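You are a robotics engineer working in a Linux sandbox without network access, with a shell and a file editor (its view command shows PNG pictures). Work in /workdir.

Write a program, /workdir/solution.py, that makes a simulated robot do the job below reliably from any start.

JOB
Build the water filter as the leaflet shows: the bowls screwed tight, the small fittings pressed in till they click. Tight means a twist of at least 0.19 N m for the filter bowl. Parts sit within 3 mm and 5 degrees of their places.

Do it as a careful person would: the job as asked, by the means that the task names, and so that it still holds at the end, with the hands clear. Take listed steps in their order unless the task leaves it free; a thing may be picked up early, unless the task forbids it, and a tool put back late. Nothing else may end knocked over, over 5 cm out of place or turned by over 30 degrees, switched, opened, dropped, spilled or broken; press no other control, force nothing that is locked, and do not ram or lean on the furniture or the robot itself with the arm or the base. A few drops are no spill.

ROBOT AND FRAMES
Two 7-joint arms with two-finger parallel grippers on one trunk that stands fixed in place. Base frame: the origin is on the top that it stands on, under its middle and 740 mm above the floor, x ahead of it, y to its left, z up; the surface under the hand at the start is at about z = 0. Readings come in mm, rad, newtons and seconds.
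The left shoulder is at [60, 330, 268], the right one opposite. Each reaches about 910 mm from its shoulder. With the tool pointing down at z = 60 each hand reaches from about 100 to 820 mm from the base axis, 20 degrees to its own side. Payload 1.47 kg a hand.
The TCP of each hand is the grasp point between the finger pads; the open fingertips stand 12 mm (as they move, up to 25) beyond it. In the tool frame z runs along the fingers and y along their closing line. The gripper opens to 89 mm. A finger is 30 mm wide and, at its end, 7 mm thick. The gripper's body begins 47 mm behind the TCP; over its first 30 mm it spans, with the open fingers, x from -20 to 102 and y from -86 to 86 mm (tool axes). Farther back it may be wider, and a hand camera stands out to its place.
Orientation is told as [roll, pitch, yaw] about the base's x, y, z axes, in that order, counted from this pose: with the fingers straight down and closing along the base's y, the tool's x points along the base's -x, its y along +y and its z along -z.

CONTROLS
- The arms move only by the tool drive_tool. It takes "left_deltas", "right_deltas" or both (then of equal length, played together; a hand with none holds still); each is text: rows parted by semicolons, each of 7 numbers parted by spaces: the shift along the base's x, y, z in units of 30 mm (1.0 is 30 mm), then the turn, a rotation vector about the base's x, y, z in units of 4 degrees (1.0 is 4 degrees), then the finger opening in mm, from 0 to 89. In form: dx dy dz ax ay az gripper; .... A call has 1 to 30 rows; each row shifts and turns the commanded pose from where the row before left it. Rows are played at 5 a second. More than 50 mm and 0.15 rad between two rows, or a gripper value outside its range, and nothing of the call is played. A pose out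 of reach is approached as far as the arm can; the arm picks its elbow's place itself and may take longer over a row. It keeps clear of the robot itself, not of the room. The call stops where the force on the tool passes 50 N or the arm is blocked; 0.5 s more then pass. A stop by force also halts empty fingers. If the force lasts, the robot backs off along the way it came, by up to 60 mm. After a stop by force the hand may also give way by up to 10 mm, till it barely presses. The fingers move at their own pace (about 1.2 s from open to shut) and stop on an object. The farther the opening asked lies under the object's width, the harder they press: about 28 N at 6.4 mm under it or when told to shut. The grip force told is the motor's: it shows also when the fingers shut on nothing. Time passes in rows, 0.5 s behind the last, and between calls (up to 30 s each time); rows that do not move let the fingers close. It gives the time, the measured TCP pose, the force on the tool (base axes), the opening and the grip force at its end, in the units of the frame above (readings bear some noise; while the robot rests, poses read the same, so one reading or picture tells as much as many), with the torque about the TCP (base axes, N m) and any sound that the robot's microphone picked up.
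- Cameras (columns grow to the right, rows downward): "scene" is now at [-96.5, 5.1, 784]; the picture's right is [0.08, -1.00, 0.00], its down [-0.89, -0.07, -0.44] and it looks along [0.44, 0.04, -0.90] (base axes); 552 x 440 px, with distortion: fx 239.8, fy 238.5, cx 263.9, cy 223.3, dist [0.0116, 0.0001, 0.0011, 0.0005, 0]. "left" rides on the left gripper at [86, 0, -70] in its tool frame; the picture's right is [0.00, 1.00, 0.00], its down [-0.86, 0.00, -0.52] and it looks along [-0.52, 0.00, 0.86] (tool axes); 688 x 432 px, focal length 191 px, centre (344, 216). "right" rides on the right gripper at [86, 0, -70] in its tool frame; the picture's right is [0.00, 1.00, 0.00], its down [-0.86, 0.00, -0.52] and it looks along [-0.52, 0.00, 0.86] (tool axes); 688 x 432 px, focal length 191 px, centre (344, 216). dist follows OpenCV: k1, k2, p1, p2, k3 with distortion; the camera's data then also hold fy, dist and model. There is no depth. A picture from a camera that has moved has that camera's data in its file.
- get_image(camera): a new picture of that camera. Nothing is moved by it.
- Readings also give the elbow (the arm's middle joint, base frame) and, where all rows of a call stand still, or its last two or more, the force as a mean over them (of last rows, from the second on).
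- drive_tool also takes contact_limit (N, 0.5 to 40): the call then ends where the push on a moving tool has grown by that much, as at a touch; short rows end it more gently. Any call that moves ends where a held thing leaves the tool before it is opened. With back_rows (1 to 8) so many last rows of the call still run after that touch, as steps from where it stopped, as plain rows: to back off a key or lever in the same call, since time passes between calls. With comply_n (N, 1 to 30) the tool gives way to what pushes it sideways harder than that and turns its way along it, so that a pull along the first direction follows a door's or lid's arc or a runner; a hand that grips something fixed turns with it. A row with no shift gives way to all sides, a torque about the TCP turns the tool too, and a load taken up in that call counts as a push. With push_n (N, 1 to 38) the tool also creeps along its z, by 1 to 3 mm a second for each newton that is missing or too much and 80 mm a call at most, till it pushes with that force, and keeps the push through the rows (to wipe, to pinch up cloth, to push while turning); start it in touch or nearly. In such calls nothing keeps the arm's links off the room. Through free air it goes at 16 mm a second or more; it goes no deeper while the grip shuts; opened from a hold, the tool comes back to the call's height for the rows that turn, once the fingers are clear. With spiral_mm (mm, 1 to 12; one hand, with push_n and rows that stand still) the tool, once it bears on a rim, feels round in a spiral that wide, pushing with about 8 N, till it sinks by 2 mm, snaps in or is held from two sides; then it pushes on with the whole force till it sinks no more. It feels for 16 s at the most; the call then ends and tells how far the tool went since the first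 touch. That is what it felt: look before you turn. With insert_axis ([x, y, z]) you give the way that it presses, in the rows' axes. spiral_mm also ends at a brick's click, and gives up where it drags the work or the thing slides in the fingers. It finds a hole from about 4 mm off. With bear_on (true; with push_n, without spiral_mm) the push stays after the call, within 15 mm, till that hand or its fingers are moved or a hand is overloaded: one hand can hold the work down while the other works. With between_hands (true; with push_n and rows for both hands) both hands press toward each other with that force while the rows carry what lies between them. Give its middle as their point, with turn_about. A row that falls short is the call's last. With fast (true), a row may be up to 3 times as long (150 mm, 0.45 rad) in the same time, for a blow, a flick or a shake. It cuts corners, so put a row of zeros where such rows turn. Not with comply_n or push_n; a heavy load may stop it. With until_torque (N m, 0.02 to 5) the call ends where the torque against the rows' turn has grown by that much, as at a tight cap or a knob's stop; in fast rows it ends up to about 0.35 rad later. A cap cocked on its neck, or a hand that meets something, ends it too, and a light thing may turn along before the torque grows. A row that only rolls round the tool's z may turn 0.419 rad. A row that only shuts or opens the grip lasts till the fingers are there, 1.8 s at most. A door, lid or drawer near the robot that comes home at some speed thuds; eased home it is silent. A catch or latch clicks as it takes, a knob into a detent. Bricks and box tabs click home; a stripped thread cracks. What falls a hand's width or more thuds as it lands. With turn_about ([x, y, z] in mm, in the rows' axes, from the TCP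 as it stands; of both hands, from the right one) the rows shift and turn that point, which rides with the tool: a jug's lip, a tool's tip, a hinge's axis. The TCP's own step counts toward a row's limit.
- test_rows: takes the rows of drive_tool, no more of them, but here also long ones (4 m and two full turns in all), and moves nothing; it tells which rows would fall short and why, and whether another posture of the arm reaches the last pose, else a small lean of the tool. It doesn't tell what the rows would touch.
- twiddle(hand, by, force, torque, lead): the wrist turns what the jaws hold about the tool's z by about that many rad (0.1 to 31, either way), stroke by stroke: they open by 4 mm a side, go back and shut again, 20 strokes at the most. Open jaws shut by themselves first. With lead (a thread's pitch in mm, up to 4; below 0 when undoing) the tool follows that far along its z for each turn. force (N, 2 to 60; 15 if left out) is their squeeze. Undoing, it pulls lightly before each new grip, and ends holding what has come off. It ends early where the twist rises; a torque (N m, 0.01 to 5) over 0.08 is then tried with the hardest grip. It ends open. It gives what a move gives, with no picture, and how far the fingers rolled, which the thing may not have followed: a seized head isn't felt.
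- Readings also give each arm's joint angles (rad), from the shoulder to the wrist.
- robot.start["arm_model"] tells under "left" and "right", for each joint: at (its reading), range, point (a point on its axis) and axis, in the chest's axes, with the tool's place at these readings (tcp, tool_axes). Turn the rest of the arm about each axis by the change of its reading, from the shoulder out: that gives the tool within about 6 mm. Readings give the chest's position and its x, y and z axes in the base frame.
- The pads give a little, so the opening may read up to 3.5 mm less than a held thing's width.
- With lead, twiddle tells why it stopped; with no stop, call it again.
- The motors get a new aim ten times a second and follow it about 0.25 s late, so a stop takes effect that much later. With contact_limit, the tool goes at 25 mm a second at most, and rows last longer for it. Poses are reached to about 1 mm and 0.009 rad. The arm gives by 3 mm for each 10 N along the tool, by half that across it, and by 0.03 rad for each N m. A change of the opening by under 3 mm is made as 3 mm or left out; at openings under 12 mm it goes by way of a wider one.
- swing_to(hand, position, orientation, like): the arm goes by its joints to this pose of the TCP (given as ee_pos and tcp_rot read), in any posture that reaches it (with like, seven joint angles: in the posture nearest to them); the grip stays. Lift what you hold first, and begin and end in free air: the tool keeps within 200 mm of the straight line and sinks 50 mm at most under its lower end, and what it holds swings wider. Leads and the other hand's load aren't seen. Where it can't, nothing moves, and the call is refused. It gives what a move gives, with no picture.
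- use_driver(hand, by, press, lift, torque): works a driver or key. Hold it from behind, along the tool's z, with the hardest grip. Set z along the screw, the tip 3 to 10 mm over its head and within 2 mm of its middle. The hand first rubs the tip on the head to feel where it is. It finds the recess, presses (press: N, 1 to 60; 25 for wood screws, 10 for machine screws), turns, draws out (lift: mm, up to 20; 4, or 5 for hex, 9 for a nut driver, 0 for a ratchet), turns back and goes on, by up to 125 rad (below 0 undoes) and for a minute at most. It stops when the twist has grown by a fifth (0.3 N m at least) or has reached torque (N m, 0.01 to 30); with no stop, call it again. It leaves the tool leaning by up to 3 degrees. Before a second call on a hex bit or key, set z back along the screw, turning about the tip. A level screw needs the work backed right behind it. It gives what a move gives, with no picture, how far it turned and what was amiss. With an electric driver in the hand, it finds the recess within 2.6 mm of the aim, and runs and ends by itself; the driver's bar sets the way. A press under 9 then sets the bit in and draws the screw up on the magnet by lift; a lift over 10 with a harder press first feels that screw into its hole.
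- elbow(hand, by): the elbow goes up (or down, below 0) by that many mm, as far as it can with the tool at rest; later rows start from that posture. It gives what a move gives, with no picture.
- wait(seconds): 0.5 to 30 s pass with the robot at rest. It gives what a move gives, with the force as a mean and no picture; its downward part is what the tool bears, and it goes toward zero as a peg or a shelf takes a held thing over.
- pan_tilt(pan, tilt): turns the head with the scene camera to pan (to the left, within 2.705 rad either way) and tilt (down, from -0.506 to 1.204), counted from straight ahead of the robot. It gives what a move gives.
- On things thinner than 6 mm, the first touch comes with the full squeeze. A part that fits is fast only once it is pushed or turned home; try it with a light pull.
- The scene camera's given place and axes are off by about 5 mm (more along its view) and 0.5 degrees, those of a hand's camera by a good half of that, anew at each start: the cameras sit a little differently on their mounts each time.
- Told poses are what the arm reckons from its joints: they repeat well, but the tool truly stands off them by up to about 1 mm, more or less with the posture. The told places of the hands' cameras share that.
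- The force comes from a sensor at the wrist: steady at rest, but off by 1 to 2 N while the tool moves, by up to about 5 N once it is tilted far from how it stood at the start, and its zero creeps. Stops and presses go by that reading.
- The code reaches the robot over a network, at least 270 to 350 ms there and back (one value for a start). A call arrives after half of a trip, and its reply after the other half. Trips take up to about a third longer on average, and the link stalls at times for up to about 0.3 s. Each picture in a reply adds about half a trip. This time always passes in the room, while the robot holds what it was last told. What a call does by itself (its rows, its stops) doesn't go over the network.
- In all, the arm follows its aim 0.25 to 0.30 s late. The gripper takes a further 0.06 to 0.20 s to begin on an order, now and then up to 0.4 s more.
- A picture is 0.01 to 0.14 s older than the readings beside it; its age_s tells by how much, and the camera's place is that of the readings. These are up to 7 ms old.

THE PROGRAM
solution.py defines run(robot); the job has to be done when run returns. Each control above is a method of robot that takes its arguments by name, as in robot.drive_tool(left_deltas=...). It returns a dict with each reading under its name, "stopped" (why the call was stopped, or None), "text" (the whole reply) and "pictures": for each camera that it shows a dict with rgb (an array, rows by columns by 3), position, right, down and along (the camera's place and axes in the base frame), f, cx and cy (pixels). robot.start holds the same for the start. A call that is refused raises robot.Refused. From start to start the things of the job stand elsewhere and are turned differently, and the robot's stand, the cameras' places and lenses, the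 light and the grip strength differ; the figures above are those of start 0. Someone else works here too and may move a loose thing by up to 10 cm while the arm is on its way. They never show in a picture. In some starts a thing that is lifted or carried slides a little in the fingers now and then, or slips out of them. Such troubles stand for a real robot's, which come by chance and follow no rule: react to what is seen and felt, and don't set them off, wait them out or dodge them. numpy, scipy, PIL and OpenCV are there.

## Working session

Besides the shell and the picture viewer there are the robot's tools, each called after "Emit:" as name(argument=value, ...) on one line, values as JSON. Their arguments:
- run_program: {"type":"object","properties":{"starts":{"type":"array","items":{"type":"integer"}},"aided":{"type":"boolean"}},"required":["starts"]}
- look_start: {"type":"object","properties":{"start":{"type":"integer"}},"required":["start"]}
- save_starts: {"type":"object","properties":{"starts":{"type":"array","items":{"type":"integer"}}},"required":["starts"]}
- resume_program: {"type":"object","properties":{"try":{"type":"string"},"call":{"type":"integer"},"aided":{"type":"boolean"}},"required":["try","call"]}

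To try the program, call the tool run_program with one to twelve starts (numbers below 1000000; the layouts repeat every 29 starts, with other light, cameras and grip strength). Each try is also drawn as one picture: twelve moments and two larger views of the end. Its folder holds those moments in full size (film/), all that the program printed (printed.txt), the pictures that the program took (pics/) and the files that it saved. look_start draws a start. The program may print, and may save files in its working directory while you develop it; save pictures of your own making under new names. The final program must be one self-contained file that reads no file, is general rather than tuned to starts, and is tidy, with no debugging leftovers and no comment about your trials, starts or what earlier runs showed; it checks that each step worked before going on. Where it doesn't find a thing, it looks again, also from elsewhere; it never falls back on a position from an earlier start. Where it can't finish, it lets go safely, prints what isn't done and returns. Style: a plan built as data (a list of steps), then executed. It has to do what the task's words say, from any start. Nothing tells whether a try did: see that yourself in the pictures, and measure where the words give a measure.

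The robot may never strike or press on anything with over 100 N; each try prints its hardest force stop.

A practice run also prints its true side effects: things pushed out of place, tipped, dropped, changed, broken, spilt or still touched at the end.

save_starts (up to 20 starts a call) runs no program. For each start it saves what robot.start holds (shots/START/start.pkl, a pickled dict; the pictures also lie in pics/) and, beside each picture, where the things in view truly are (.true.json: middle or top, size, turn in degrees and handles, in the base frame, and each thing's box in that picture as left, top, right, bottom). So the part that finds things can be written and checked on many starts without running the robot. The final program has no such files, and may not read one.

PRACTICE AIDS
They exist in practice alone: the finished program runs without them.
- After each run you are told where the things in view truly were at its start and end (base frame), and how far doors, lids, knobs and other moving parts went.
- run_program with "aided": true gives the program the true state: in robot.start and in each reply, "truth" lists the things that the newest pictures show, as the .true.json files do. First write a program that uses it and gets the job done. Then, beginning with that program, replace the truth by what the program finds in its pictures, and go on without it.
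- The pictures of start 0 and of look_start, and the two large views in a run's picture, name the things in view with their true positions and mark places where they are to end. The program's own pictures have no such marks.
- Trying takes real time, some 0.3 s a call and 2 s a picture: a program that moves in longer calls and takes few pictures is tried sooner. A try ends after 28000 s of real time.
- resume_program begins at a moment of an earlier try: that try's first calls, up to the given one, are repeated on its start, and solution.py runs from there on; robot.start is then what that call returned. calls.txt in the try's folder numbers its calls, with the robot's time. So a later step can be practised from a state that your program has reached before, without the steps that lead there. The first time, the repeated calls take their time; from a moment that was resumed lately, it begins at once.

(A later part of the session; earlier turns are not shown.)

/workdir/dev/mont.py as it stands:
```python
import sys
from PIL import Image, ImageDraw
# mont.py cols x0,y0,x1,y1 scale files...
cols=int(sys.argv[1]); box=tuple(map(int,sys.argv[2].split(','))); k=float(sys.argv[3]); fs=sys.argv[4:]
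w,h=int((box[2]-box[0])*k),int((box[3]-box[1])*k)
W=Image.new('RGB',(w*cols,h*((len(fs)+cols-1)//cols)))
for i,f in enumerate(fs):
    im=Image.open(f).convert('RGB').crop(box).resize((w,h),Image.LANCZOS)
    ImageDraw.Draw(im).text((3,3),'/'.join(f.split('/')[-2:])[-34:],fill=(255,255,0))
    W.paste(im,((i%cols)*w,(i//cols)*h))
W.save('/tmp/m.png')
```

```bash
cd /workdir; cat src/h_work.py src/i_job.py
```

```text
# ---------------------------------------------------------------------------------------------------- the work

# Hand positions (x, y to the hand's own side, heading in degrees) for each round of looking over the table.
VIEWPOINTS = (((250, 390, -90), (235, 130, 0), (345, 130, 180), (345, 380, 180)),
              ((330, 470, -45), (340, 250, 60), (260, 20, -90), (400, 200, -120)),
              ((200, 560, -90), (420, 480, 90), (330, 60, 90), (240, 200, 180)))
UNSEEN = block((-300, 900), (-900, 900), (-50, 180)) + block((520, 900), (-900, 900), (0, 290)) + block((650, 900), (-900, 900), (0, 900))
SQUEEZE = 8.0
THREAD_LEAD, THREAD_LENGTH, FEWEST_TURNS = 2.8, 8.0, 4 * np.pi

# How a part goes home: how far above its place it must come in, how far above it the rim is, and whether it clicks.
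Fitting = namedtuple("Fitting", "entry rim clicks")
ON_A_TOP, IN_A_HOLDER = Fitting(0, 0, False), Fitting(14.5, 14.5, False)
ON_A_PEG, ON_A_THREAD = Fitting(16, 16, False), Fitting(78, 4, False)
IN_A_SOCKET, ON_A_SHAFT = Fitting(14.4, 14.4, True), Fitting(12, 12, True)


class Fitter:
    """Looks, picks parts up and mounts them."""

    def __init__(self, robot, parts):
        self.body, self.bench = Body(robot), Bench(parts)
        self.in_doubt = True

    def take_turn(self, hand, obstacles):
        """Gets the other arm out of this hand's way."""
        self.body.other(hand).park(obstacles)
        self.body.active = hand
        if hand.opening < OPEN:
            hand.grip(OPEN)

    def survey(self):
        """Looks over the table, from further places too, till everything is found."""
        bench, views = self.bench, []
        for viewpoints in VIEWPOINTS:
            for hand in sorted(self.body.hands, key=lambda hand: hand is not self.body.active):
                views = views[-11:] + self._tour(hand, viewpoints)
            evidence = Evidence(views)
            bench.find_fixtures(evidence)
            if bench.board is not None:
                bench.find_parts(evidence)
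            note("survey", views=views)
            if bench.leaflet is not None and all(part.pose is not None for part in bench.parts):
                break
        if bench.board is None:
            raise Trouble("the base and its board were not found")
        self.in_doubt = False

    def _tour(self, hand, viewpoints):
        known, views = UNSEEN if self.bench.board is None else self.bench.obstacles(), []
        self.take_turn(hand, known)
        if hand.arm.clearance(hand.joints[None], UNSEEN, True) < 10:
            hand.park(known)
        for x, y, heading in viewpoints:
            with suppress(Trouble):
                hand.go_to([pose((x, hand.side * y, 250), tool_turn(yaw=hand.side * heading * DEG))], UNSEEN + known + hand.surroundings())
                views.append(hand.look())
        if views and hand.mount is None:
            hand.calibrate(views)
        return views

    def recheck(self, part, view):
        """Corrects a part's pose by a view from near by, and gives the change."""
        bench, before = self.bench, part.pose
        found = bench.refit(part, before, [view], firmness((8, 8, 0.7), (0.04, 0.04, 0.2)), (12, 6, 3, 2))
        note("recheck", part=part, found=found, before=before, view=view)
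        if found.seen >= 15:
            part.pose = bench.settle(part, found, [view])
            if found.match < 0.6 * part.kind.sure or part.kind.apart(part.pose, before) > 14:
                part.pose = None
                raise Trouble(f"the {part.name} is not where it was")
        return part.pose @ inverse(before)

    def check_round(self, part, view):
        """Makes sure that the loose parts near this one have not been moved."""
        for other in self.bench.loose():
            if other is not part and other.pose is not None and not other.missed and np.linalg.norm((other.pose - part.pose)[:3, 3]) < 220:
                found = self.bench.refit(other, other.pose, [view], firmness((3, 3, 1), (0.03, 0.03, 0.05)), (5, 2))
                note("round", part=other, found=found, before=other.pose)
                if found.seen > 40 and found.match < 0.4 * other.kind.sure:
                    other.missed = True
                    raise Trouble(f"the {other.name} is not where it was")

    def roomiest(self, part, place, tool, width):
        """The widest opening with which the hand can come to the tool's pose at a part in that place, or None."""
        before = stand_off(tool, part.kind.shape.at(place), width)
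        poses = through([shifted(before, 30 * Z), before, tool], step=10)
        for play, needed in ((16, 3.0), (12, 2.0), (9, 0.8), (7, 0.0), (4, -0.5)):
            aside, below = (self.bench.obstacles(part, 0.0, flat).clearance(poses, hand_body(width, width + play), 4.0).min() for flat in (False, True))
            if aside > needed and below > -1.5 and self.body.guards.clearance(poses, hand_body(width, width + play), 4.0).min() > 2 * needed - 5:
                return min(width + play, OPEN)
        return None

    def reach_for(self, part, move):
        """Sets the open fingers round the part, looking twice on the way; gives the part's pose as the move means it."""
        hand, bench, kind = move.hand, self.bench, part.kind
        self.take_turn(hand, bench.obstacles())
        hand.swing(move.posture, bench.obstacles() + hand.surroundings())
        view = hand.look()
        start = self.recheck(part, view) @ move.start
        self.check_round(part, view)
        if (opening := self.roomiest(part, start, start @ move.grasp, move.width)) is None:
            raise Trouble(f"no room for the fingers at the {part.name}")
        hand.grip(opening if move.width else 0)
        before = stand_off(start @ move.grasp, kind.shape.at(start), move.width)
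        rise = min(max(apply(start, kind.skin)[:, 2].max() - before[2, 3] + 35, 30), (move.hover - before)[2, 3])
        hand.travel(at_height(before, move.hover[2, 3]), shifted(before, rise * Z), step=12)
        change = self.recheck(part, hand.look())
        start, before = change @ start, change @ before
        hand.travel(shifted(before, rise * Z))
        if hand.creep(before, start @ move.grasp, limit=5.0, step=3.5):
            if np.linalg.norm((hand.tool - start @ move.grasp)[:3, 3]) > 3.5:
                raise Trouble(f"the fingers met something on their way to the {part.name}")
            hand.travel(shifted(hand.tool, 1.5 * Z))
        return start

    def pick_up(self, part, move, start):
        """Grips the part and draws it a little way up; gives its pose in the tool frame."""
        hand, meant = move.hand, inverse(move.grasp)
        held = shifted(meant, (inverse(hand.tool) @ start - meant)[:3, 3] * (1, 0, 1))
        hand.grip(move.width - SQUEEZE)
        note("grip", part=part, hand=hand, move=move, pick=start @ move.grasp)
        if not hand.loaded or abs(hand.gap - move.width) > 4.5:
            raise Trouble(f"the {part.name} is not well in the fingers")
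        if hand.creep(shifted(hand.tool, 16 * (start[:3, 2] if self.bench.in_holder(start) else Z)), limit=12.0, step=4.0):
            raise Trouble(f"the {part.name} does not come up")
        return held

    def in_hand(self, hand, part, held, view):
        """The part's pose in the tool frame as the view shows it; it may have slid or turned between the pads."""
        tool, kind, fits = hand.tool, part.kind, []
        part.pose = tool @ held
        for (slack, reaches), shape in product(((1, (8, 4, 2)), (4, (20, 12, 6, 3, 2))), (kind.shape, kind.shape.painted(CHROME))):
            firm = firmness((2.5 * slack, 0.7, 1.2 * slack), (0.004, 0.03 * slack, 0.004), tool[:3, :3])
            fits.append(fit(shape, part.pose, [view], self.bench.solids(part.pose), firm, reaches, inverse(held)[:3, 3]))
            if fits[-1].match > kind.sure - 0.05:
                break
        best = max(fits, key=lambda one: one.match)
        note("in_hand", part=part, fits=fits, held=held, tool=tool, view=view)
        if best.match > kind.sure - 0.2:
            part.pose = best.pose
        return inverse(tool) @ part.pose

    def sight(self, goal, view):
        """The goal as the view shows it, by the features of the base or the board round it."""
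        bench = self.bench
        shape, known = (BOARD_SHAPE, bench.board) if bench.in_holder(goal) else (BASE_SHAPE, bench.base)
        found = fit(shape, known, [view], bench.solids(known), firmness((3, 3, 0.7), (0.002, 0.002, 0.004)), (12, 6, 3, 2),
                    (inverse(known) @ goal)[:3, 3])
        note("sight", found=found, known=known, goal=goal, view=view, shape=shape)
        if found.match < 0.3 and found.seen > 60:
            raise Trouble("the base or the board is not where it was")
        return found.pose @ inverse(known) @ goal

    def line_up(self, part, move, held, entry):
        """Brings the held part over its goal by sight; gives the tool's pose with the part home, and the part's in it."""
        hand, place = move.hand, None
        for _ in range(5):
            view = hand.look()
            seen = self.in_hand(hand, part, held, view)
            held = seen if part.kind.apart(seen, held) > 4 else held
            goal = self.sight(move.goal, view) if entry else move.goal
            before, place = place, goal @ inverse(seen)
            if hand.holding and self.roomiest(part, goal, place, move.width) is None:
                raise Trouble(f"the {part.name} sits in the fingers so that they would not fit in")
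            over = shifted(place, (entry + 9) * Z)
            hand.travel(at_height(over, max(hand.tool[2, 3], over[2, 3])), over, step=15)
            if before is not None and np.linalg.norm((place - before)[:3, 3]) < 2.5:
                return place, seen
        raise Trouble(f"the {part.name} does not keep still in the fingers")

    def insert(self, hand, place, fitting):
        """Lowers the part into its place, feeling for the hole if it meets the rim, and presses it in if it clicks."""
        def height():
            return hand.tool[2, 3] - place[2, 3]

        self.body.sounds.clear()
        if fitting.entry > fitting.rim:
            hand.creep(shifted(place, (fitting.rim + 6) * Z), limit=5.0, step=5.0)
        hand.creep(shifted(place, -8 * Z))
        note("down", hand=hand, place=place)
        if fitting.rim and height() > max(fitting.rim - 7, 2):
            hand.drive([hand.tool], push_n=9, spiral_mm=4, insert_axis=[0, 0, -1])
            note("spiral", hand=hand, place=place)
        if not fitting.clicks:
            return height() < max(fitting.rim - 7, 3) or not fitting.rim
        if -5 < height() < fitting.rim - 4 and np.linalg.norm((hand.tool - place)[:2, 3]) < 5.5:
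            hand.creep(shifted(place, -20 * Z), limit=26.0, step=1.5)
            note("press", hand=hand, place=place)
        return self.body.sounds[-1:] == ["snap"]

    def let_go(self, part, hand, width):
        hand.grip(self.roomiest(part, part.pose, hand.tool, width) or width + 4)
        self.withdraw(hand, stand_off(hand.tool, part.kind.shape.at(part.pose), width))

    def withdraw(self, hand, by_way_of):
        """Takes an empty hand to a pose near by and from there straight up into free air."""
        hand.creep(by_way_of, shifted(by_way_of, 20 * Z), limit=10.0, step=5.0)
        hand.travel(*clear_above(by_way_of, self.bench.obstacles(), hand.surroundings()))

    def put_back(self, part, move, start):
        """Takes the held part back along its way and sets it down where it was."""
        hand, pick = move.hand, start @ move.grasp
        if np.linalg.norm((hand.tool - pick)[:3, 3]) > 20:
            nearest = np.abs(move.across - at_height(hand.tool, move.across[0, 2, 3])).sum((1, 2)).argmin()
            hand.creep(shifted(hand.tool, 15 * Z), limit=12.0, step=4.0)
            hand.travel(at_height(hand.tool, move.across[0, 2, 3]), *move.across[nearest::-1], shifted(pick, 25 * Z))
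        hand.creep(shifted(pick, -5 * Z))
        part.pose = start
        self.let_go(part, hand, move.width)

    def carry_out(self, part, move, fitting):
        """Takes a part to the move's goal; where it will not go in there, it is put back."""
        hand, start, blamed = move.hand, move.start, move.start
        try:
            start = self.reach_for(part, move)
            held = self.pick_up(part, move, start)
            part.clicked, part.screwed = False, 0.0
            hand.travel(*move.across)
            blamed = move.goal
            for _ in range(3):
                place, held = self.line_up(part, move, held, fitting.entry)
                if self.insert(hand, place, fitting):
                    break
                hand.creep(at_height(hand.tool, place[2, 3] + fitting.entry + 12), limit=20.0, step=4.0)
            else:
                raise Trouble(f"the {part.name} does not go in")
        except Trouble:
            hand.failures.append(blamed @ move.grasp)
            if hand.loaded:
                part.pose = None
                self.put_back(part, move, start)
            raise
        part.pose = (place if fitting.clicks else hand.tool) @ held
        self.let_go(part, hand, move.width)
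        part.clicked = fitting.clicks and self.body.sounds[-1] == "snap"

    def push_aside(self, part, move):
        """Pushes a part with the shut fingers; where it ends up has to be seen."""
        hand = move.hand
        hand.failures.append(move.start @ move.grasp)
        way = (move.goal - self.reach_for(part, move))[:3, 3] * (1, 1, 0)
        hand.creep(shifted(hand.tool, way), limit=8.0, step=4.0)
        self.withdraw(hand, shifted(hand.tool, -5 * unit(way)))
        part.pose, self.in_doubt = None, True

    def confirm(self, part, seat, fitting):
        """Makes sure that a part that has just been let go is in its seat, and notes where the base now stands."""
        bench, view = self.bench, self.body.active.look()
        part.pose = bench.base @ seat
        base = fit(BASE_SHAPE, bench.base, [view], bench.solids(bench.base), firmness((3, 3, 0.05), (0.0005, 0.0005, 0.006)), (10, 5, 2), seat[:3, 3])
        note("sight", found=base, known=bench.base, goal=part.pose)
        if base.match > 0.45 and base.seen > 80:
            bench.put_base(base.pose)
            part.pose = bench.base @ seat
        found = bench.refit(part, part.pose, [view], firmness((1.5, 1.5, 2), (0.01, 0.01, 0.1)), (6, 4, 2))
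        note("confirm", part=part, found=found, before=part.pose, view=view)
        if (fitting.clicks and not part.clicked) or (found.seen >= 25 and found.match < 0.55 * part.kind.sure):
            part.pose = None
            raise Trouble(f"the {part.name} has not stayed in its place")

    def screw_tight(self, part):
        """Turns a bowl down its thread, stroke by stroke, till it is tight; where it jams early, it is turned back once."""
        hand, width = self.over_the_top(part), BOWL.holds[0].width
        firm = tight = eased = False
        for _ in range(14):
            hand.grip(width + 13)
            hand.drive(self.stroke(hand, part, 0.28))
            self.body.call("wait", seconds=0.5)
            idle, twist = hand.force, hand.moment[2]
            hand.grip(width - SQUEEZE)
            if abs(hand.gap - width) > 4.5:
                raise Trouble("the bowl is not between the fingers")
            hand.drive([shifted(hand.tool, 0.3 * (hand.force - idle) * (1, 1, 0))])
            first = hand.joints[6]
            if not firm:
                firm = "torque" in hand.drive(self.stroke(hand, part, -0.14), until_torque=0.08)
            while firm and len(rows := self.stroke(hand, part, -0.012)[:30]) > 10:
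                if stop := hand.drive(rows, until_torque=max(0.4 - abs(hand.moment[2] - twist), 0.05)):
                    tight = "torque" in stop
                    break
                firm = abs(hand.moment[2] - twist) > 0.08
            part.screwed += abs(hand.joints[6] - first)
            note("stroke", hand=hand, turn=part.screwed, firm=firm)
            if tight and part.screwed < FEWEST_TURNS and not eased:
                first, firm, tight, eased = hand.joints[6], False, False, True
                hand.drive(self.stroke(hand, part, 0.14))
                part.screwed -= abs(hand.joints[6] - first)
            if tight:
                break
        hand.grip(width + 13)
        self.withdraw(hand, hand.tool)
        if not tight or part.screwed < FEWEST_TURNS:
            raise Trouble("the bowl does not screw home")

    def stroke(self, hand, part, step):
        """The poses by which the hand can roll about the vertical in such steps; going clockwise it follows the thread."""
        angles = np.arange(1, min(6.2 / abs(step), 60))[:, None] * step
        poses = pose(hand.tool[:3, 3] + np.minimum(angles, 0) * THREAD_LEAD / (2 * np.pi) * Z, rot(angles * Z) @ hand.tool[:3, :3])
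        passed = hand.arm.follow(hand.joints[None], poses)[0][0]
        obstacles = self.bench.obstacles(part) + hand.surroundings()
        free = (hand.arm.room(passed) > min(0.15, hand.arm.room(hand.joints) - 0.002)) & (hand.arm.clearance(passed, obstacles) > 8)
        free &= obstacles.clearance(poses[:len(passed)], hand_body(56.0, 69.0), 2.0) > 1
        return poses[:np.argmin(np.r_[free, False])]

    def over_the_top(self, part):
        """Sets the open fingers of the handier hand round the top of a bowl, and gives that hand."""
        bench, grasp = self.bench, pose((0, 0, 79 + fingertip(56.0)), TOOL_DOWN)
        hand = min(self.body.hands, key=lambda hand: hand.arm.awkwardness(part.pose[:3, 3] + 360 * Z) + 0.15 * (hand is not self.body.active))
        self.take_turn(hand, bench.obstacles())
        hand.go_to(shifted(BOWL.alike(part.pose)[::3] @ grasp, 80 * Z), bench.obstacles() + hand.surroundings())
        view = hand.look()
        found = bench.refit(part, part.pose, [view], firmness((3, 3, 3), (0.03, 0.03, 0.01)), (8, 4, 2))
        note("top", part=part, found=found, before=part.pose, view=view)
        top = pose(apply(found.pose, [grasp[:3, 3]])[0], axes_along(-Z, hand.tool[:3, 0]))
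        hand.opening = 72.0
        hand.travel(shifted(top, 35 * Z), step=8)
        if hand.creep(top, limit=5.0, step=4.0):
            raise Trouble("the fingers met something above the bowl")
        return hand

    def recover(self):
        """Frees the working hand after trouble; what is known is in doubt till the table has been looked over."""
        self.in_doubt, hand, obstacles = True, self.body.active, self.bench.obstacles()
        with suppress(Trouble):
            if hand.holding:
                hand.grip(hand.gap + 10)
            if hand.tool[2, 3] < 200:
                back = shifted(hand.tool, -35 * hand.tool[:3, 2])
                free = obstacles.clearance(back[None], hand_body(hand.opening, hand.opening), 1.0) > 0
                self.withdraw(hand, back if free else hand.tool)

    def stand_clear(self):
        for hand in sorted(self.body.hands, key=lambda hand: hand is not self.body.active):
            with suppress(Trouble):
                self.take_turn(hand, self.bench.obstacles())
                hand.park(self.bench.obstacles())


# ---------------------------------------------------------------------------------------------------- the job

# The leaflet's steps; those that share a stage may be taken in any order. Places are in the frame of the filter's base.
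Step = namedtuple("Step", "name kind place fitting")
PLAN = [
    [Step("black cartridge", CARTRIDGES[BLACK], (*SEATS[BLACK], 44), ON_A_PEG),
     Step("white cartridge", CARTRIDGES[WHITE], (*SEATS[WHITE], 44), ON_A_PEG),
     Step("orange cartridge", CARTRIDGES[ORANGE], (*SEATS[ORANGE], 44), ON_A_PEG)],
    [Step("middle bowl", BOWL, (*SEATS[BLACK], 40), ON_A_THREAD)],
    [Step("left bowl", BOWL, (*SEATS[WHITE], 40), ON_A_THREAD)],
    [Step("right bowl", BOWL, (*SEATS[ORANGE], 40), ON_A_THREAD)],
    [Step("flush stopper", STOPPER, (*RED_SOCKET, 34), IN_A_SOCKET)],
    [Step("inlet elbow", ELBOW, (*BLUE_SOCKET, 34), IN_A_SOCKET)],
    [Step("flow knob", KNOB, (*KNOB_SHAFT, 38), ON_A_SHAFT)],
    [Step("spout", SPOUT, (*SPOUT_SOCKET, 34), IN_A_SOCKET)]]
SEARCH_ORDER = (BOWL, CARTRIDGES[ORANGE], KNOB, STOPPER, ELBOW, CARTRIDGES[BLACK], CARTRIDGES[WHITE], SPOUT)
TURNS_PER_STEP = 20


def still_open(bench, steps):
    return [step for step in steps if not any(part.kind is step.kind and part.seat is not None
                                              and np.allclose(part.seat[:2, 3], step.place[:2]) for part in bench.parts)]


def next_move(fitter, choices):
    """The move that brings one of the choices (step, part, seat) nearer, if need be by setting a part aside."""
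    body, bench = fitter.body, fitter.bench
    for margin, (step, part, seat) in product((1.0, 0.0), choices):
        if move := Planner(body, bench, part, margin).towards(seat):
            return step, part, move
    step, part, seat = choices[0]
    others = [other for other in bench.loose() if other is not part and other.pose is not None]
    at_seat, at_part = ([other for other in others if other.kind.shape.at(other.pose).distance(point, 100.0) < 70]
                        for point in (seat[:3, 3], apply(part.pose, [part.kind.middle])[0]))
    for other in at_seat + [part] + at_part:
        planner = Planner(body, bench, other, 0.0)
        if move := planner.aside() or planner.nudge():
            return step, other, move
    raise Trouble(f"no way to take the {part.name} was found")


def advance(fitter, steps):
    """Makes one move for one of the steps."""
    bench = fitter.bench
    choices = [(step, part, bench.base @ pose(step.place)) for step in steps
               for part in bench.loose() if part.kind is step.kind and part.pose is not None]
    if not choices:
        raise Trouble(f"the {steps[0].name} was not found")
    choices.sort(key=lambda choice: (steps.index(choice[0]), np.linalg.norm((choice[1].pose - choice[2])[:3, 3])))
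    step, part, seat = choices[0]
    if not part.stands_at(seat) or step.fitting.clicks != part.clicked:
        step, part, move = next_move(fitter, choices)
        final = np.linalg.norm(move.goal[:3, 3] - apply(bench.base, [step.place])) < 1
        note("move", part=part, move=move, final=final)
        if not move.width:
            return fitter.push_aside(part, move)
        fitter.carry_out(part, move, step.fitting if final else IN_A_HOLDER if bench.in_holder(move.goal) else ON_A_TOP)
        if not final:
            fitter.recheck(part, move.hand.look())
            return
        fitter.confirm(part, pose(step.place), step.fitting)
    if step.kind is BOWL:
        fitter.screw_tight(part)
    part.seat = pose(step.place - THREAD_LENGTH * (step.kind is BOWL) * Z)
    bench.put_base(bench.base)


def work_through(fitter, plan):
    """Works at the first stage with open steps till all are done or the turns for a stage are used up."""
    turns = [TURNS_PER_STEP * len(stage) for stage in plan]
    while open_stages := [k for k, stage in enumerate(plan) if still_open(fitter.bench, stage)]:
        stage = open_stages[0]
        if turns[stage] == 0:
            return
        turns[stage] -= 1
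        try:
            note("state", fitter=fitter)
            if fitter.in_doubt:
                fitter.survey()
            else:
                advance(fitter, still_open(fitter.bench, plan[stage]))
        except Trouble as trouble:
            print(f"Trying again: {trouble}.")
            note("trouble", text=str(trouble))
            fitter.recover()


def run(robot):
    steps = [step for stage in PLAN for step in stage]
    parts = [Part("bowl" if step.kind is BOWL else step.name, step.kind) for step in steps]
    fitter = Fitter(robot, sorted(parts, key=lambda part: SEARCH_ORDER.index(part.kind)))
    note("begin", fitter=fitter)
    work_through(fitter, PLAN)
    fitter.stand_clear()
    missing = [step.name for step in still_open(fitter.bench, steps)]
    print(f"Not done: {', '.join(missing)}." if missing else "The filter is built.")
    note("end", fitter=fitter)
```

```bash
cd /workdir; cat src/e_motion.py; cat dev/rec.py; cat dev/pic.py
```

```text
# ---------------------------------------------------------------------------------------------------- moving

class Body:
    """The robot: passes orders on and keeps the newest readings."""

    def __init__(self, robot):
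        self.robot, self.readings = robot, dict(robot.start)
        self.hands = [Hand(self, name, arm) for name, arm in arms_of(robot.start).items()]
        self.active, self.sounds = self.hands[0], []
        self.frame = MAST + joined(hand.arm.column for hand in self.hands)
        self.guards = MAST + joined(hand.arm.guard for hand in self.hands)

    def call(self, control, **arguments):
        try:
            reply = getattr(self.robot, control)(**arguments)
        except self.robot.Refused as refusal:
            raise Refusal(f"{control} was refused: {refusal}") from None
        self.readings.update(reply)
        self.sounds += re.findall(r"snap|pop", " ".join(re.findall(r"heard:.*", reply["text"])))
        return reply

    def other(self, hand):
        return self.hands[hand is self.hands[0]]


class Hand:
    """One arm with its gripper and its camera."""

    def __init__(self, body, name, arm):
        self.body, self.name, self.arm = body, name, arm
        self.side = np.sign(arm.foot[1])
        self.opening, self.loaded, self.mount, self.failures = OPEN, False, None, []

    def _reading(self, key):
        return np.asarray(self.body.readings[f"{self.name}_{key}"], float)

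    tool = property(lambda self: pose(self._reading("ee_pos"), tool_turn(*self._reading("tcp_rot"))))
    joints = property(lambda self: self._reading("joint angles"))
    gap = property(lambda self: float(self._reading("finger_gap")))
    force = property(lambda self: self._reading("ft_force"))
    moment = property(lambda self: self._reading("moment"))
    holding = property(lambda self: self.gap > self.opening + 3 and self._reading("gripper_force") > 10)

    def surroundings(self):
        """The rest of the robot."""
        other = self.body.other(self)
        return self.body.frame + other.arm.solids(other.joints)

    def look(self):
        """A view from the hand at rest."""
        self.body.call("wait", seconds=0.5)
        picture = self.body.call("get_image", camera=self.name)["pictures"][self.name]
        robot = (fingers(self.gap) + PALM[:2]).at(self.tool) + self.arm.solids(self.joints)[:8] + self.surroundings()
        return View(picture, self.tool @ (CAMERA_MOUNT if self.mount is None else self.mount), robot)

    def calibrate(self, views):
        """Finds how the camera sits from its views of the open fingers, and corrects these views."""
        self.mount = mount_from([View(view.picture, CAMERA_MOUNT, finger_links(OPEN)) for view in views])
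        for view in views:
            view.frame = view.frame @ inverse(CAMERA_MOUNT) @ self.mount

    def drive(self, path, **options):
        """Plays poses as rows, counted from the tool's present pose; says what stopped them, if anything."""
        path = np.concatenate([[self.tool], path])
        shifts, turns = np.diff(path[:, :3, 3], axis=0), rotvec(path[1:, :3, :3] @ np.swapaxes(path[:-1, :3, :3], 1, 2))
        rows = [" ".join(f"{value:.4f}" for value in (*shift / 30, *turn / (4 * DEG), self.opening)) for shift, turn in zip(shifts, turns)]
        for first in range(0, len(rows), 30):
            reply = self.body.call("drive_tool", **{f"{self.name}_deltas": ";".join(rows[first:first + 30])}, **options)
            if self.loaded and not self.holding:
                self.loaded = False
                raise Trouble(f"the {self.name} hand has lost what it held")
            if reply["stopped"] or "out of reach" in reply["text"]:
                return reply["stopped"] or "out of reach"
        return ""

    def travel(self, *poses, step=25.0):
        """Goes through free air by straight legs."""
        if self.drive(through([self.tool, *poses], step=step)) or np.linalg.norm((self.tool - poses[-1])[:3, 3]) > 12:
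            raise Trouble(f"the {self.name} hand did not arrive")

    def creep(self, *poses, limit=4.0, step=2.0):
        """Goes slowly by straight legs till the push has grown by the limit; says what stopped it, if anything."""
        return self.drive(through([self.tool, *poses], step=step), contact_limit=limit)

    def grip(self, opening):
        self.opening, self.loaded = float(np.clip(opening, 0, OPEN)), False
        self.drive([self.tool])
        self.loaded = self.holding

    def swing(self, goal, obstacles):
        """Takes the empty hand to a posture by its joints, round the obstacles; where a way is refused, by another."""
        for refused in range(4):
            if (corners := next(islice(self.routes(goal, obstacles), 3 * refused, None), None)) is None:
                break
            with suppress(Refusal):
                for start, end in pairwise(corners):
                    for joints in np.linspace(start, end, int(np.abs(end - start)[:6].max() / 0.9) + 2)[1:]:
                        self._swing_to(joints)
                return
        raise Trouble(f"no free way for the {self.name} arm")

    def _swing_to(self, joints):
        target = self.arm.tools(joints[None])[0]
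        angles = Rotation.from_matrix(target[:3, :3] @ TOOL_DOWN).as_euler("xyz")
        reply = self.body.call("swing_to", hand=self.name, position=target[:3, 3].tolist(), orientation=angles.tolist(), like=joints.tolist())
        if reply["stopped"]:
            raise Trouble(f"the swing was stopped: {reply['stopped']}")

    def park(self, obstacles):
        if np.abs(self.joints - PARKED)[:6].max() > 0.25:
            self.swing(np.r_[PARKED[:6], self.joints[6]], obstacles + self.surroundings())

    def routes(self, goal, obstacles):
        """Chains of postures from the present one to the goal between which the joints can turn evenly."""
        start, chance = self.joints, np.random.default_rng(int(self.body.readings["time"]))
        needed = min(22.0, self.arm.clearance(np.array([start, goal]), obstacles, True).min() - 3)

        def free(a, b):
            return self.arm.clearance(np.linspace(a, b, int(np.abs(b - a).max() / 0.06) + 2), obstacles, True).min() >= needed

        if free(start, goal):
            yield start, goal
        scatter = chance.normal(size=(300, 7)) * np.linspace(0.15, 0.8, 300)[:, None] * (1, 1, 1, 1, 1, 1, 0.5)
        stops, firsts, lasts = start + chance.random((300, 1)) * (goal - start) + scatter, [], []
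        for stop in stops[(self.arm.room(stops) > 0.15) & (self.arm.clearance(stops, obstacles, True) > 30)]:
            first, last = free(start, stop), free(stop, goal)
            if first and last:
                yield start, stop, goal
            firsts, lasts = firsts + [stop] * int(first), lasts + [stop] * int(last)
        for first, last in sorted(product(firsts, lasts), key=lambda pair: np.abs(pair[0] - pair[1]).max())[:150]:
            if free(first, last):
                yield start, first, last, goal

    def go_to(self, targets, obstacles):
        """Swings to the handiest of some poses."""
        choices = self.arm.postures(targets)[0]
        if len(choices):
            choices = choices[self.arm.clearance(choices, obstacles, True) > 20]
        effort = self.arm.strain(choices) + 0.15 * np.abs(choices - self.joints).sum(1)
        for goal in choices[np.argsort(effort)[:6]]:
            if any(self.routes(goal, obstacles)):
                return self.swing(goal, obstacles)
        raise Trouble(f"the {self.name} hand cannot get there")
import sys,pickle,glob,json,os,re
sys.path.insert(0,'/workdir/dev')
import numpy as np, cv2
import sol
from sol import *
import harness
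def pics(run):
    calls=[int(l.split()[0]) for l in open(f'{run}/log.txt') if ' get_image ' in l[:24]]
    files=sorted((f for f in glob.glob(f'{run}/pics/*.png') if not os.path.basename(f).startswith('000_')),key=lambda f:int(os.path.basename(f).split('_')[0]))
    return dict(zip(calls[-len(files):],files))
def picture(f):
    d=json.load(open(f[:-4]+'.json')); d['rgb']=cv2.imread(f)[...,::-1].copy(); return d
def notes(run):
    out=[]; f=open(f'{run}/notes.pkl','rb')
    while True:
        try: out.append(pickle.load(f))
        except EOFError: return out
from data import show,tile
def run_dir(r): return glob.glob(f'/workdir/runs/{r}')[0]
def bench_of(st):
    steps=[s for g in PLAN for s in g]
    parts=sorted([Part("bowl" if s.kind is BOWL else s.name,s.kind) for s in steps],key=lambda p:SEARCH_ORDER.index(p.kind))
    b=Bench(parts); b.base,b.board,b.leaflet=st['base'],st['board'],st['leaflet']
    for p,d in zip(parts,st['parts']): vars(p).update(d)
    return b
def view_of(run,n,frame,robot):
    p=picture(pics(run)[n]); p['n']=n; return View(p,frame,Solids(*robot))
def cases(r,what=None,ns=None):
    run=run_dir(r)
    for k in notes(run):
        if k['what']=='survey' or (what and k['what'] not in what) or (ns and k['n'] not in ns): continue
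        b=bench_of(k['state']); k['bench']=b; k['p']=None if k['part'] is None else b.parts[k['part']]; k['run']=run
        k['mk']=lambda k=k:view_of(run,k['n'],k['frame'],k['robot'])
        yield k
class Dummy:
    class Refused(Exception): pass
    def __init__(s,start): s.start=start
def fitter_at(r,n):
    st=pickle.load(open(f'{run_dir(r)}/state_{n}.pkl','rb')); b=bench_of(st)
    f=Fitter(Dummy(st['readings']),b.parts); harness.restore(f,st); return f
def describe(m):
    if m is None: return 'None'
    A,B=m.start@m.grasp,m.goal@m.grasp
    return '%s %.0f>%.0f@%.0f cam %s w%.0f %s -> %s'%(m.hand.name,np.arccos(-A[2,2].clip(-1,1))/DEG,np.arccos(-B[2,2].clip(-1,1))/DEG,np.arctan2(-B[1,2],-B[0,2])/DEG,'up' if A[2,0]>0 else 'low',m.width,m.start[:3,3].round(),m.goal[:3,3].round())
def choices_of(f):
    b=f.bench; steps=next(s for g in PLAN if (s:=still_open(b,g)))
    c=[(step,part,b.base@pose(step.place)) for step in steps for part in b.loose() if part.kind is step.kind and part.pose is not None]
    return sorted(c,key=lambda c:(steps.index(c[0]),np.linalg.norm((c[1].pose-c[2])[:3,3])))
import sys; sys.path.insert(0,'/workdir/dev')
from rec import *
import subprocess
# pic.py cols crop scale run:call ...
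fs=[]
for a in sys.argv[4:]:
    r,n=a.split(':'); P=pics(glob.glob(f'/workdir/runs/{r}')[0]); fs+=[P[min(P,key=lambda k:abs(k-int(m)))] for m in n.split(',')]
subprocess.run(['python3','/workdir/dev/mont.py',*sys.argv[1:4],*fs])
```

```bash
cd /workdir; grep -n "" runs/017_start55/brief.txt | cut -c1-200 | sed -n 1,45p
```

```text
1:[36] SURVEY 8 base [246.8  34.5   8. ] leaflet True | bowl err[ 0.1  0.1 -0.1] tilt90/90 | bowl err[ 0.2  0.1 -0.2] tilt90/90 | bowl err[ 1.7  0.2 -0. ] tilt90/90 | orange err[0.4 0.2 0.4] tilt90/90
2:[36] MOVE white cartridge left 15>15@-45 cam low w 35.0 [ 216. -237.    8.] -> [247. 122.  52.] final t66 cpu38
3:[47]   recheck  0.89/111 [ 0.2 -0.3  0.1][-0.1  0.4  0.1] err[ 0.1 -0.7  0.2] tilt0/0
4:[47]   round bowl 0.85/180 [ 0.1 -0.8  0.5][-0.  -0.2  0.8] err[ 0.2 -0.7  0.4] tilt90/90
5:[47]   round bowl 0.90/206 [ 0.5 -0.3  0.5][-0.9 -0.2  0.1] err[ 0.7 -0.2  0.3] tilt89/90
6:[51]   recheck  0.93/132 [ 0.8 -0.4  0.3][-0.4 -0.4 -0. ] err[ 0.8 -1.   0.5] tilt1/0
7:[54]   grip gap 34.8 off [ 0.2 -0.2 -0. ] F [-0.2  0.  -0.2]
8:[58]   in_hand 0.42/150 0.46/168 0.36/138 0.60/164 [-1.  -0.1  2.7][-0.  3.  0.] err[-0.7  0.7 -2.3] tilt3/0
9:[58]   sight 0.74/829 [-0.1 -0.5 -0.2][-0.  0.  0.]
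10:[61]   in_hand 0.34/133 0.59/164 0.40/113 0.51/154 [-0.9 -0.1  0.4][ 0. -0.  0.] err[-1.   1.6 -2.6] tilt0/3
11:[61]   sight 0.69/859 [ 0.2 -0.1 -0.5][-0.  0. -0.]
12:[63]   down [-0.9  0.7 -1.1] F [-1.4  0.9  0. ] gap 34.8 []
13:[68]   sight 0.81/632 [ 0.3 -0.9 -0. ][-0.  0.  0.]
14:[68]   confirm  0.92/68 [ 0.4 -0.   1.4][-0.   0.1 -0. ] err[ 1.3 -1.5  1.5] tilt0/0
15:[68] MOVE orange cartridge left 38>52@15 cam up w 35.0 [ 522. -255.   17.] -> [247. -48.  52.] final t154 cpu46
16:[73]   recheck  0.95/82 [ 0.4 -1.4  0. ][ 0.   0.4 -0.1] err[ 0.7 -1.3  0.4] tilt90/90
17:[77]   recheck  0.90/118 [-0.5  0.6  0.4][ 0.1  0.8 -0. ] err[ 0.2 -0.6  0.8] tilt89/90
18:[81]   grip gap 34.8 off [-0.2 -0.5  1.9] F [0.4 0.5 0.1]
19:[85]   in_hand 0.85/150 [-0.1  0.  -0.1][-0.  -0.1  0. ] err[-0.2 -0.6 -0.4] tilt0/180
20:[85]   sight 0.73/740 [ 0.1  1.7 -0.1][0.  0.  0.1]
21:[88]   in_hand 0.83/150 [-0.1  0.  -0. ][ 0.  -0.1 -0. ] err[ 0.3 -0.8 -0.5] tilt0/180
22:[88]   sight 0.73/870 [-0.6  1.2 -0.3][ 0.  -0.   0.1]
23:[90]   down [-0.4 -0.4 -0.2] F [-0.3  1.1 -0.4] gap 34.8 []
24:[95]   sight 0.74/591 [ 0.1  1.9 -0. ][0.  0.  0.2]
25:[95]   confirm  0.94/104 [-1.1 -0.6 -0.5][ 0.1  0.1 -0. ] err[ 0.3 -0.1 -0.4] tilt0/180
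26:[95] MOVE inlet elbow right 15>15@90 cam low w 35.5 [165. 283.  16.] -> [405.  35.  16.] via t205 cpu89
27:[106]   recheck  0.93/93 [ 0.2 -0.3 -0.1][ 0.3 -0.1  3.1] err[-0.3 -0.7 -0.4] tilt90/90
28:[106]   round bowl 0.80/231 [-0.9 -0.5 -0.5][-0.5  0.7  0.1] err[ 0.8 -0.3 -0.6] tilt89/90
29:[106]   round black cartridge 0.78/90 [ 0.5  0.4 -0.1][0.  0.3 0.8] err[3.1 0.9 0.3] tilt90/90
30:[110]   recheck  0.92/115 [-0.1 -0.2 -0.1][-0.2 -0.3 -0.2] err[-0.3 -0.9 -0.4] tilt90/90
31:[113]   grip gap 35.6 off [-0.1 -0.4  0.5] F [ 0.5 -0.1 -0.3]
32:[117]   in_hand 0.91/129 [-0.7  0.1  0.1][-0.   0.3  0. ] err[-0.3 -0.2 -1. ] tilt90/90
33:[120]   in_hand 0.89/129 [-0.7  0.   0.2][-0.   0.1  0. ] err[-0.3 -0.3 -0.9] tilt90/90
34:[122]   down [-0.1  0.7 -0.8] F [ 0.7 -0.2  0.3] gap 35.6 []
35:[127]   recheck  0.95/99 [-0.2  0.1 -0.1][ 0.2  0.9 -0.3] err[-0.2  0.9 -1.2] tilt90/90
36:[127] MOVE black cartridge left 30>60@30 cam up w 35.0 [ 94. 259.  17.] -> [247.  38.  52.] final t293 cpu99
37:[140]   recheck  0.82/91 [-3.2 -0.5  0.1][-0.   0.   0.5] err[-0.6 -0.   0.5] tilt90/90
38:[140]   round bowl 0.80/158 [-1.9 -0.5  0.2][-0.5  0.7  0. ] err[-0.2 -0.3  0.1] tilt89/90
39:[140]   round flow knob 0.00/0 [0. 0. 0.][0. 0. 0.] err[ 2.1 -0.6  0. ] tilt0/0
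40:[144]   recheck  0.61/113 [0.2 0.  0.1][-0. -0. -0.] err[-0.4  0.   0.5] tilt90/90
41:[147]   grip gap 34.3 off [-0.2  0.2 -0.1] F [ 0.1  0.5 -0.4]
42:[152]   in_hand 0.08/120 0.54/154 0.14/133 0.55/152 [-4.3  0.   4.3][-0.  -1.5  0. ] err[14.5  6.1 -6.4] tilt1/140
43:[152]   sight 0.45/26 [-0.2  2.  -0.3][-0.  -0.  -0.1]
44:[155]   in_hand 0.17/118 0.47/152 0.29/120 0.47/144 [-0.5 -0.2 -0.1][ 0.  -0.3 -0. ] err[14.5  6.6 -6.3] tilt0/141
45:[155]   sight 0.75/917 [-0.4  0.1 -0.3][0.1 0.  0.1]
```

```bash
cd /workdir; grep -n "" runs/017_start55/brief.txt | cut -c1-260 | sed -n 46,80p; grep -n "TROUBLE" runs/017_start55/brief.txt; python3 dev/pic.py 3 0,0,688,432 0.75 017_start55:140,144,152,155,158,165
```

```text
46:[157]   down [-0.2 -0.1 -6.5] F [-1.   0.5 -0.7] gap 34.8 []
47:[162]   sight 0.77/544 [ 0.7  1.  -0. ][ 0.  0. -0.]
48:[162]   confirm  0.03/105 [ 0.1 -0.   0.1][-0. -0.  0.] err[ 276.7 -210.6   71.2] tilt0/90
49:[162] TROUBLE the black cartridge has not stayed in its place
50:[198] SURVEY 8 base [246.4  34.5   8. ] leaflet True | bowl err[-0.   0.3 -0.1] tilt90/90 | bowl err[ 0.   0.3 -0.1] tilt90/90 | bowl err[ 2.2 -0.5 -0.1] tilt90/90 | flow k err[ 2.1 -0.5  0. ] tilt0/0 | flush  err[ 2.5 -0.8 -1.1] tilt90/90 | inlet  err[ 0.9
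51:[198] MOVE black cartridge left 30>60@30 cam up w 35.0 [  4. 269.  17.] -> [246.  37.  52.] final t435 cpu129
52:[211]   recheck  0.97/108 [-5.   4.   0.1][-0.2  0.2  1.2] err[0.1 0.3 0.4] tilt90/90
53:[215]   recheck  0.98/122 [ 0.3 -0.1  0.2][-0.2  0.2 -0.2] err[0.4 0.2 0.6] tilt90/90
54:[218]   grip gap 35.2 off [-0.1 -0.3  0.5] F [-0.3  0.1  0.1]
55:[222]   in_hand 0.20/114 0.39/154 0.40/112 0.54/132 [-8.2 -0.1 12.9][  0.  -15.8  -0. ] err[ 1.2  0.2 -4.9] tilt15/30
56:[222]   sight 0.78/695 [ 1.2  1.5 -0.2][0.1 0.  0.1]
57:[225]   in_hand 0.12/112 0.35/153 0.64/110 0.76/126 [-12.7   0.1  10.4][ -0.  -22.8   0. ] err[0.5 0.4 0.9] tilt23/31
58:[225]   sight 0.70/937 [ 0.2  0.8 -0.4][0.1 0.  0.2]
59:[228]   in_hand 0.78/113 [-0.6  0.2  1.9][-0.  -0.2  0. ] err[-0.4 -1.1 -0.4] tilt0/8
60:[228]   sight 0.78/946 [ 0.2  0.4 -0.3][0.  0.  0.2]
61:[230]   down [ 0.5  0.9 14.2] F [ 0.5  1.  -1.2] gap 34.3 []
62:[231]   spiral [-0.7 -2.9  0.2] F [-10.8   3.   10.7] gap 34.3 []
63:[236]   sight 0.78/714 [ 1.   0.6 -0. ][0.  0.  0.3]
64:[236]   confirm  0.96/90 [ 0.1 -0.1 -0.4][-0.  0. -0.] err[ 0.5 -0.  -0.4] tilt0/0
65:[236] MOVE bowl right 30>60@-0 cam up w 56.0 [311. 282.  36.] -> [247.  38.  48.] final t548 cpu136
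66:[249]   recheck  0.94/264 [-0.3  0.6  0.1][ 0.2 -0.3 -0.2] err[1.9 0.1 0. ] tilt90/90
67:[249]   round flow knob 0.92/36 [-0.9  1.7 -0.2][-0.2 -0.1 -0. ] err[ 1.1  1.2 -0.2] tilt0/0
68:[249]   round flush stopper 0.70/50 [-0.9  1.   0.2][ 0.1  0.3 -0.1] err[ 1.6  0.3 -0.9] tilt90/90
69:[253]   recheck  0.93/317 [-0.4 -0.1  0. ][ 0.1 -0.2  0.1] err[ 1.4  0.1 -0. ] tilt90/90
70:[256]   grip gap 54.8 off [-0.1  0.5 -0.1] F [ 0.8  0.1 -0.4]
71:[260]   in_hand 0.54/344 0.74/335 [0.1 0.1 0.4][ 0.  -0.9 -0. ] err[-1.3 -0.3 -1.3] tilt1/1
72:[260]   sight 0.79/263 [-2.   0.3 -0.8][-0.  -0.  -0.1]
73:[263]   in_hand 0.85/400 [ 0.4  0.1 -0. ][ 0.   0.5 -0. ] err[-0.9 -0.  -1.1] tilt1/0
74:[263]   sight 0.77/540 [-2.   0.4 -0.7][-0.  0. -0.]
75:[266]   down [ 0.2 -0.5 -0.4] F [1.  0.5 0.5] gap 54.8 []
76:[271]   sight 0.66/258 [-1.7 -0.  -0. ][-0.  -0.  -0.1]
77:[271]   confirm  0.81/233 [-0.3  0.1 -1.2][ 0.2  0.2 -0.1] err[-0.7  0.1 -1.7] tilt0/0
78:[276]   top  0.74/229 [ 1.6  1.1 -0.7][ 0.5 -1.3  0. ] err[ 1.2  1.1 -1.1] tilt1/0
79:[285]   stroke 5.6 False [246.1  39.  146. ] F [ 0.5 -1.6  4. ] M 0.03
80:[292]   stroke 11.2 False [245.8  38.8 141.5] F [ 0.  -1.9  4.5] M 0.03
49:[162] TROUBLE the black cartridge has not stayed in its place
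185:[609] TROUBLE the base or the board is not where it was
```

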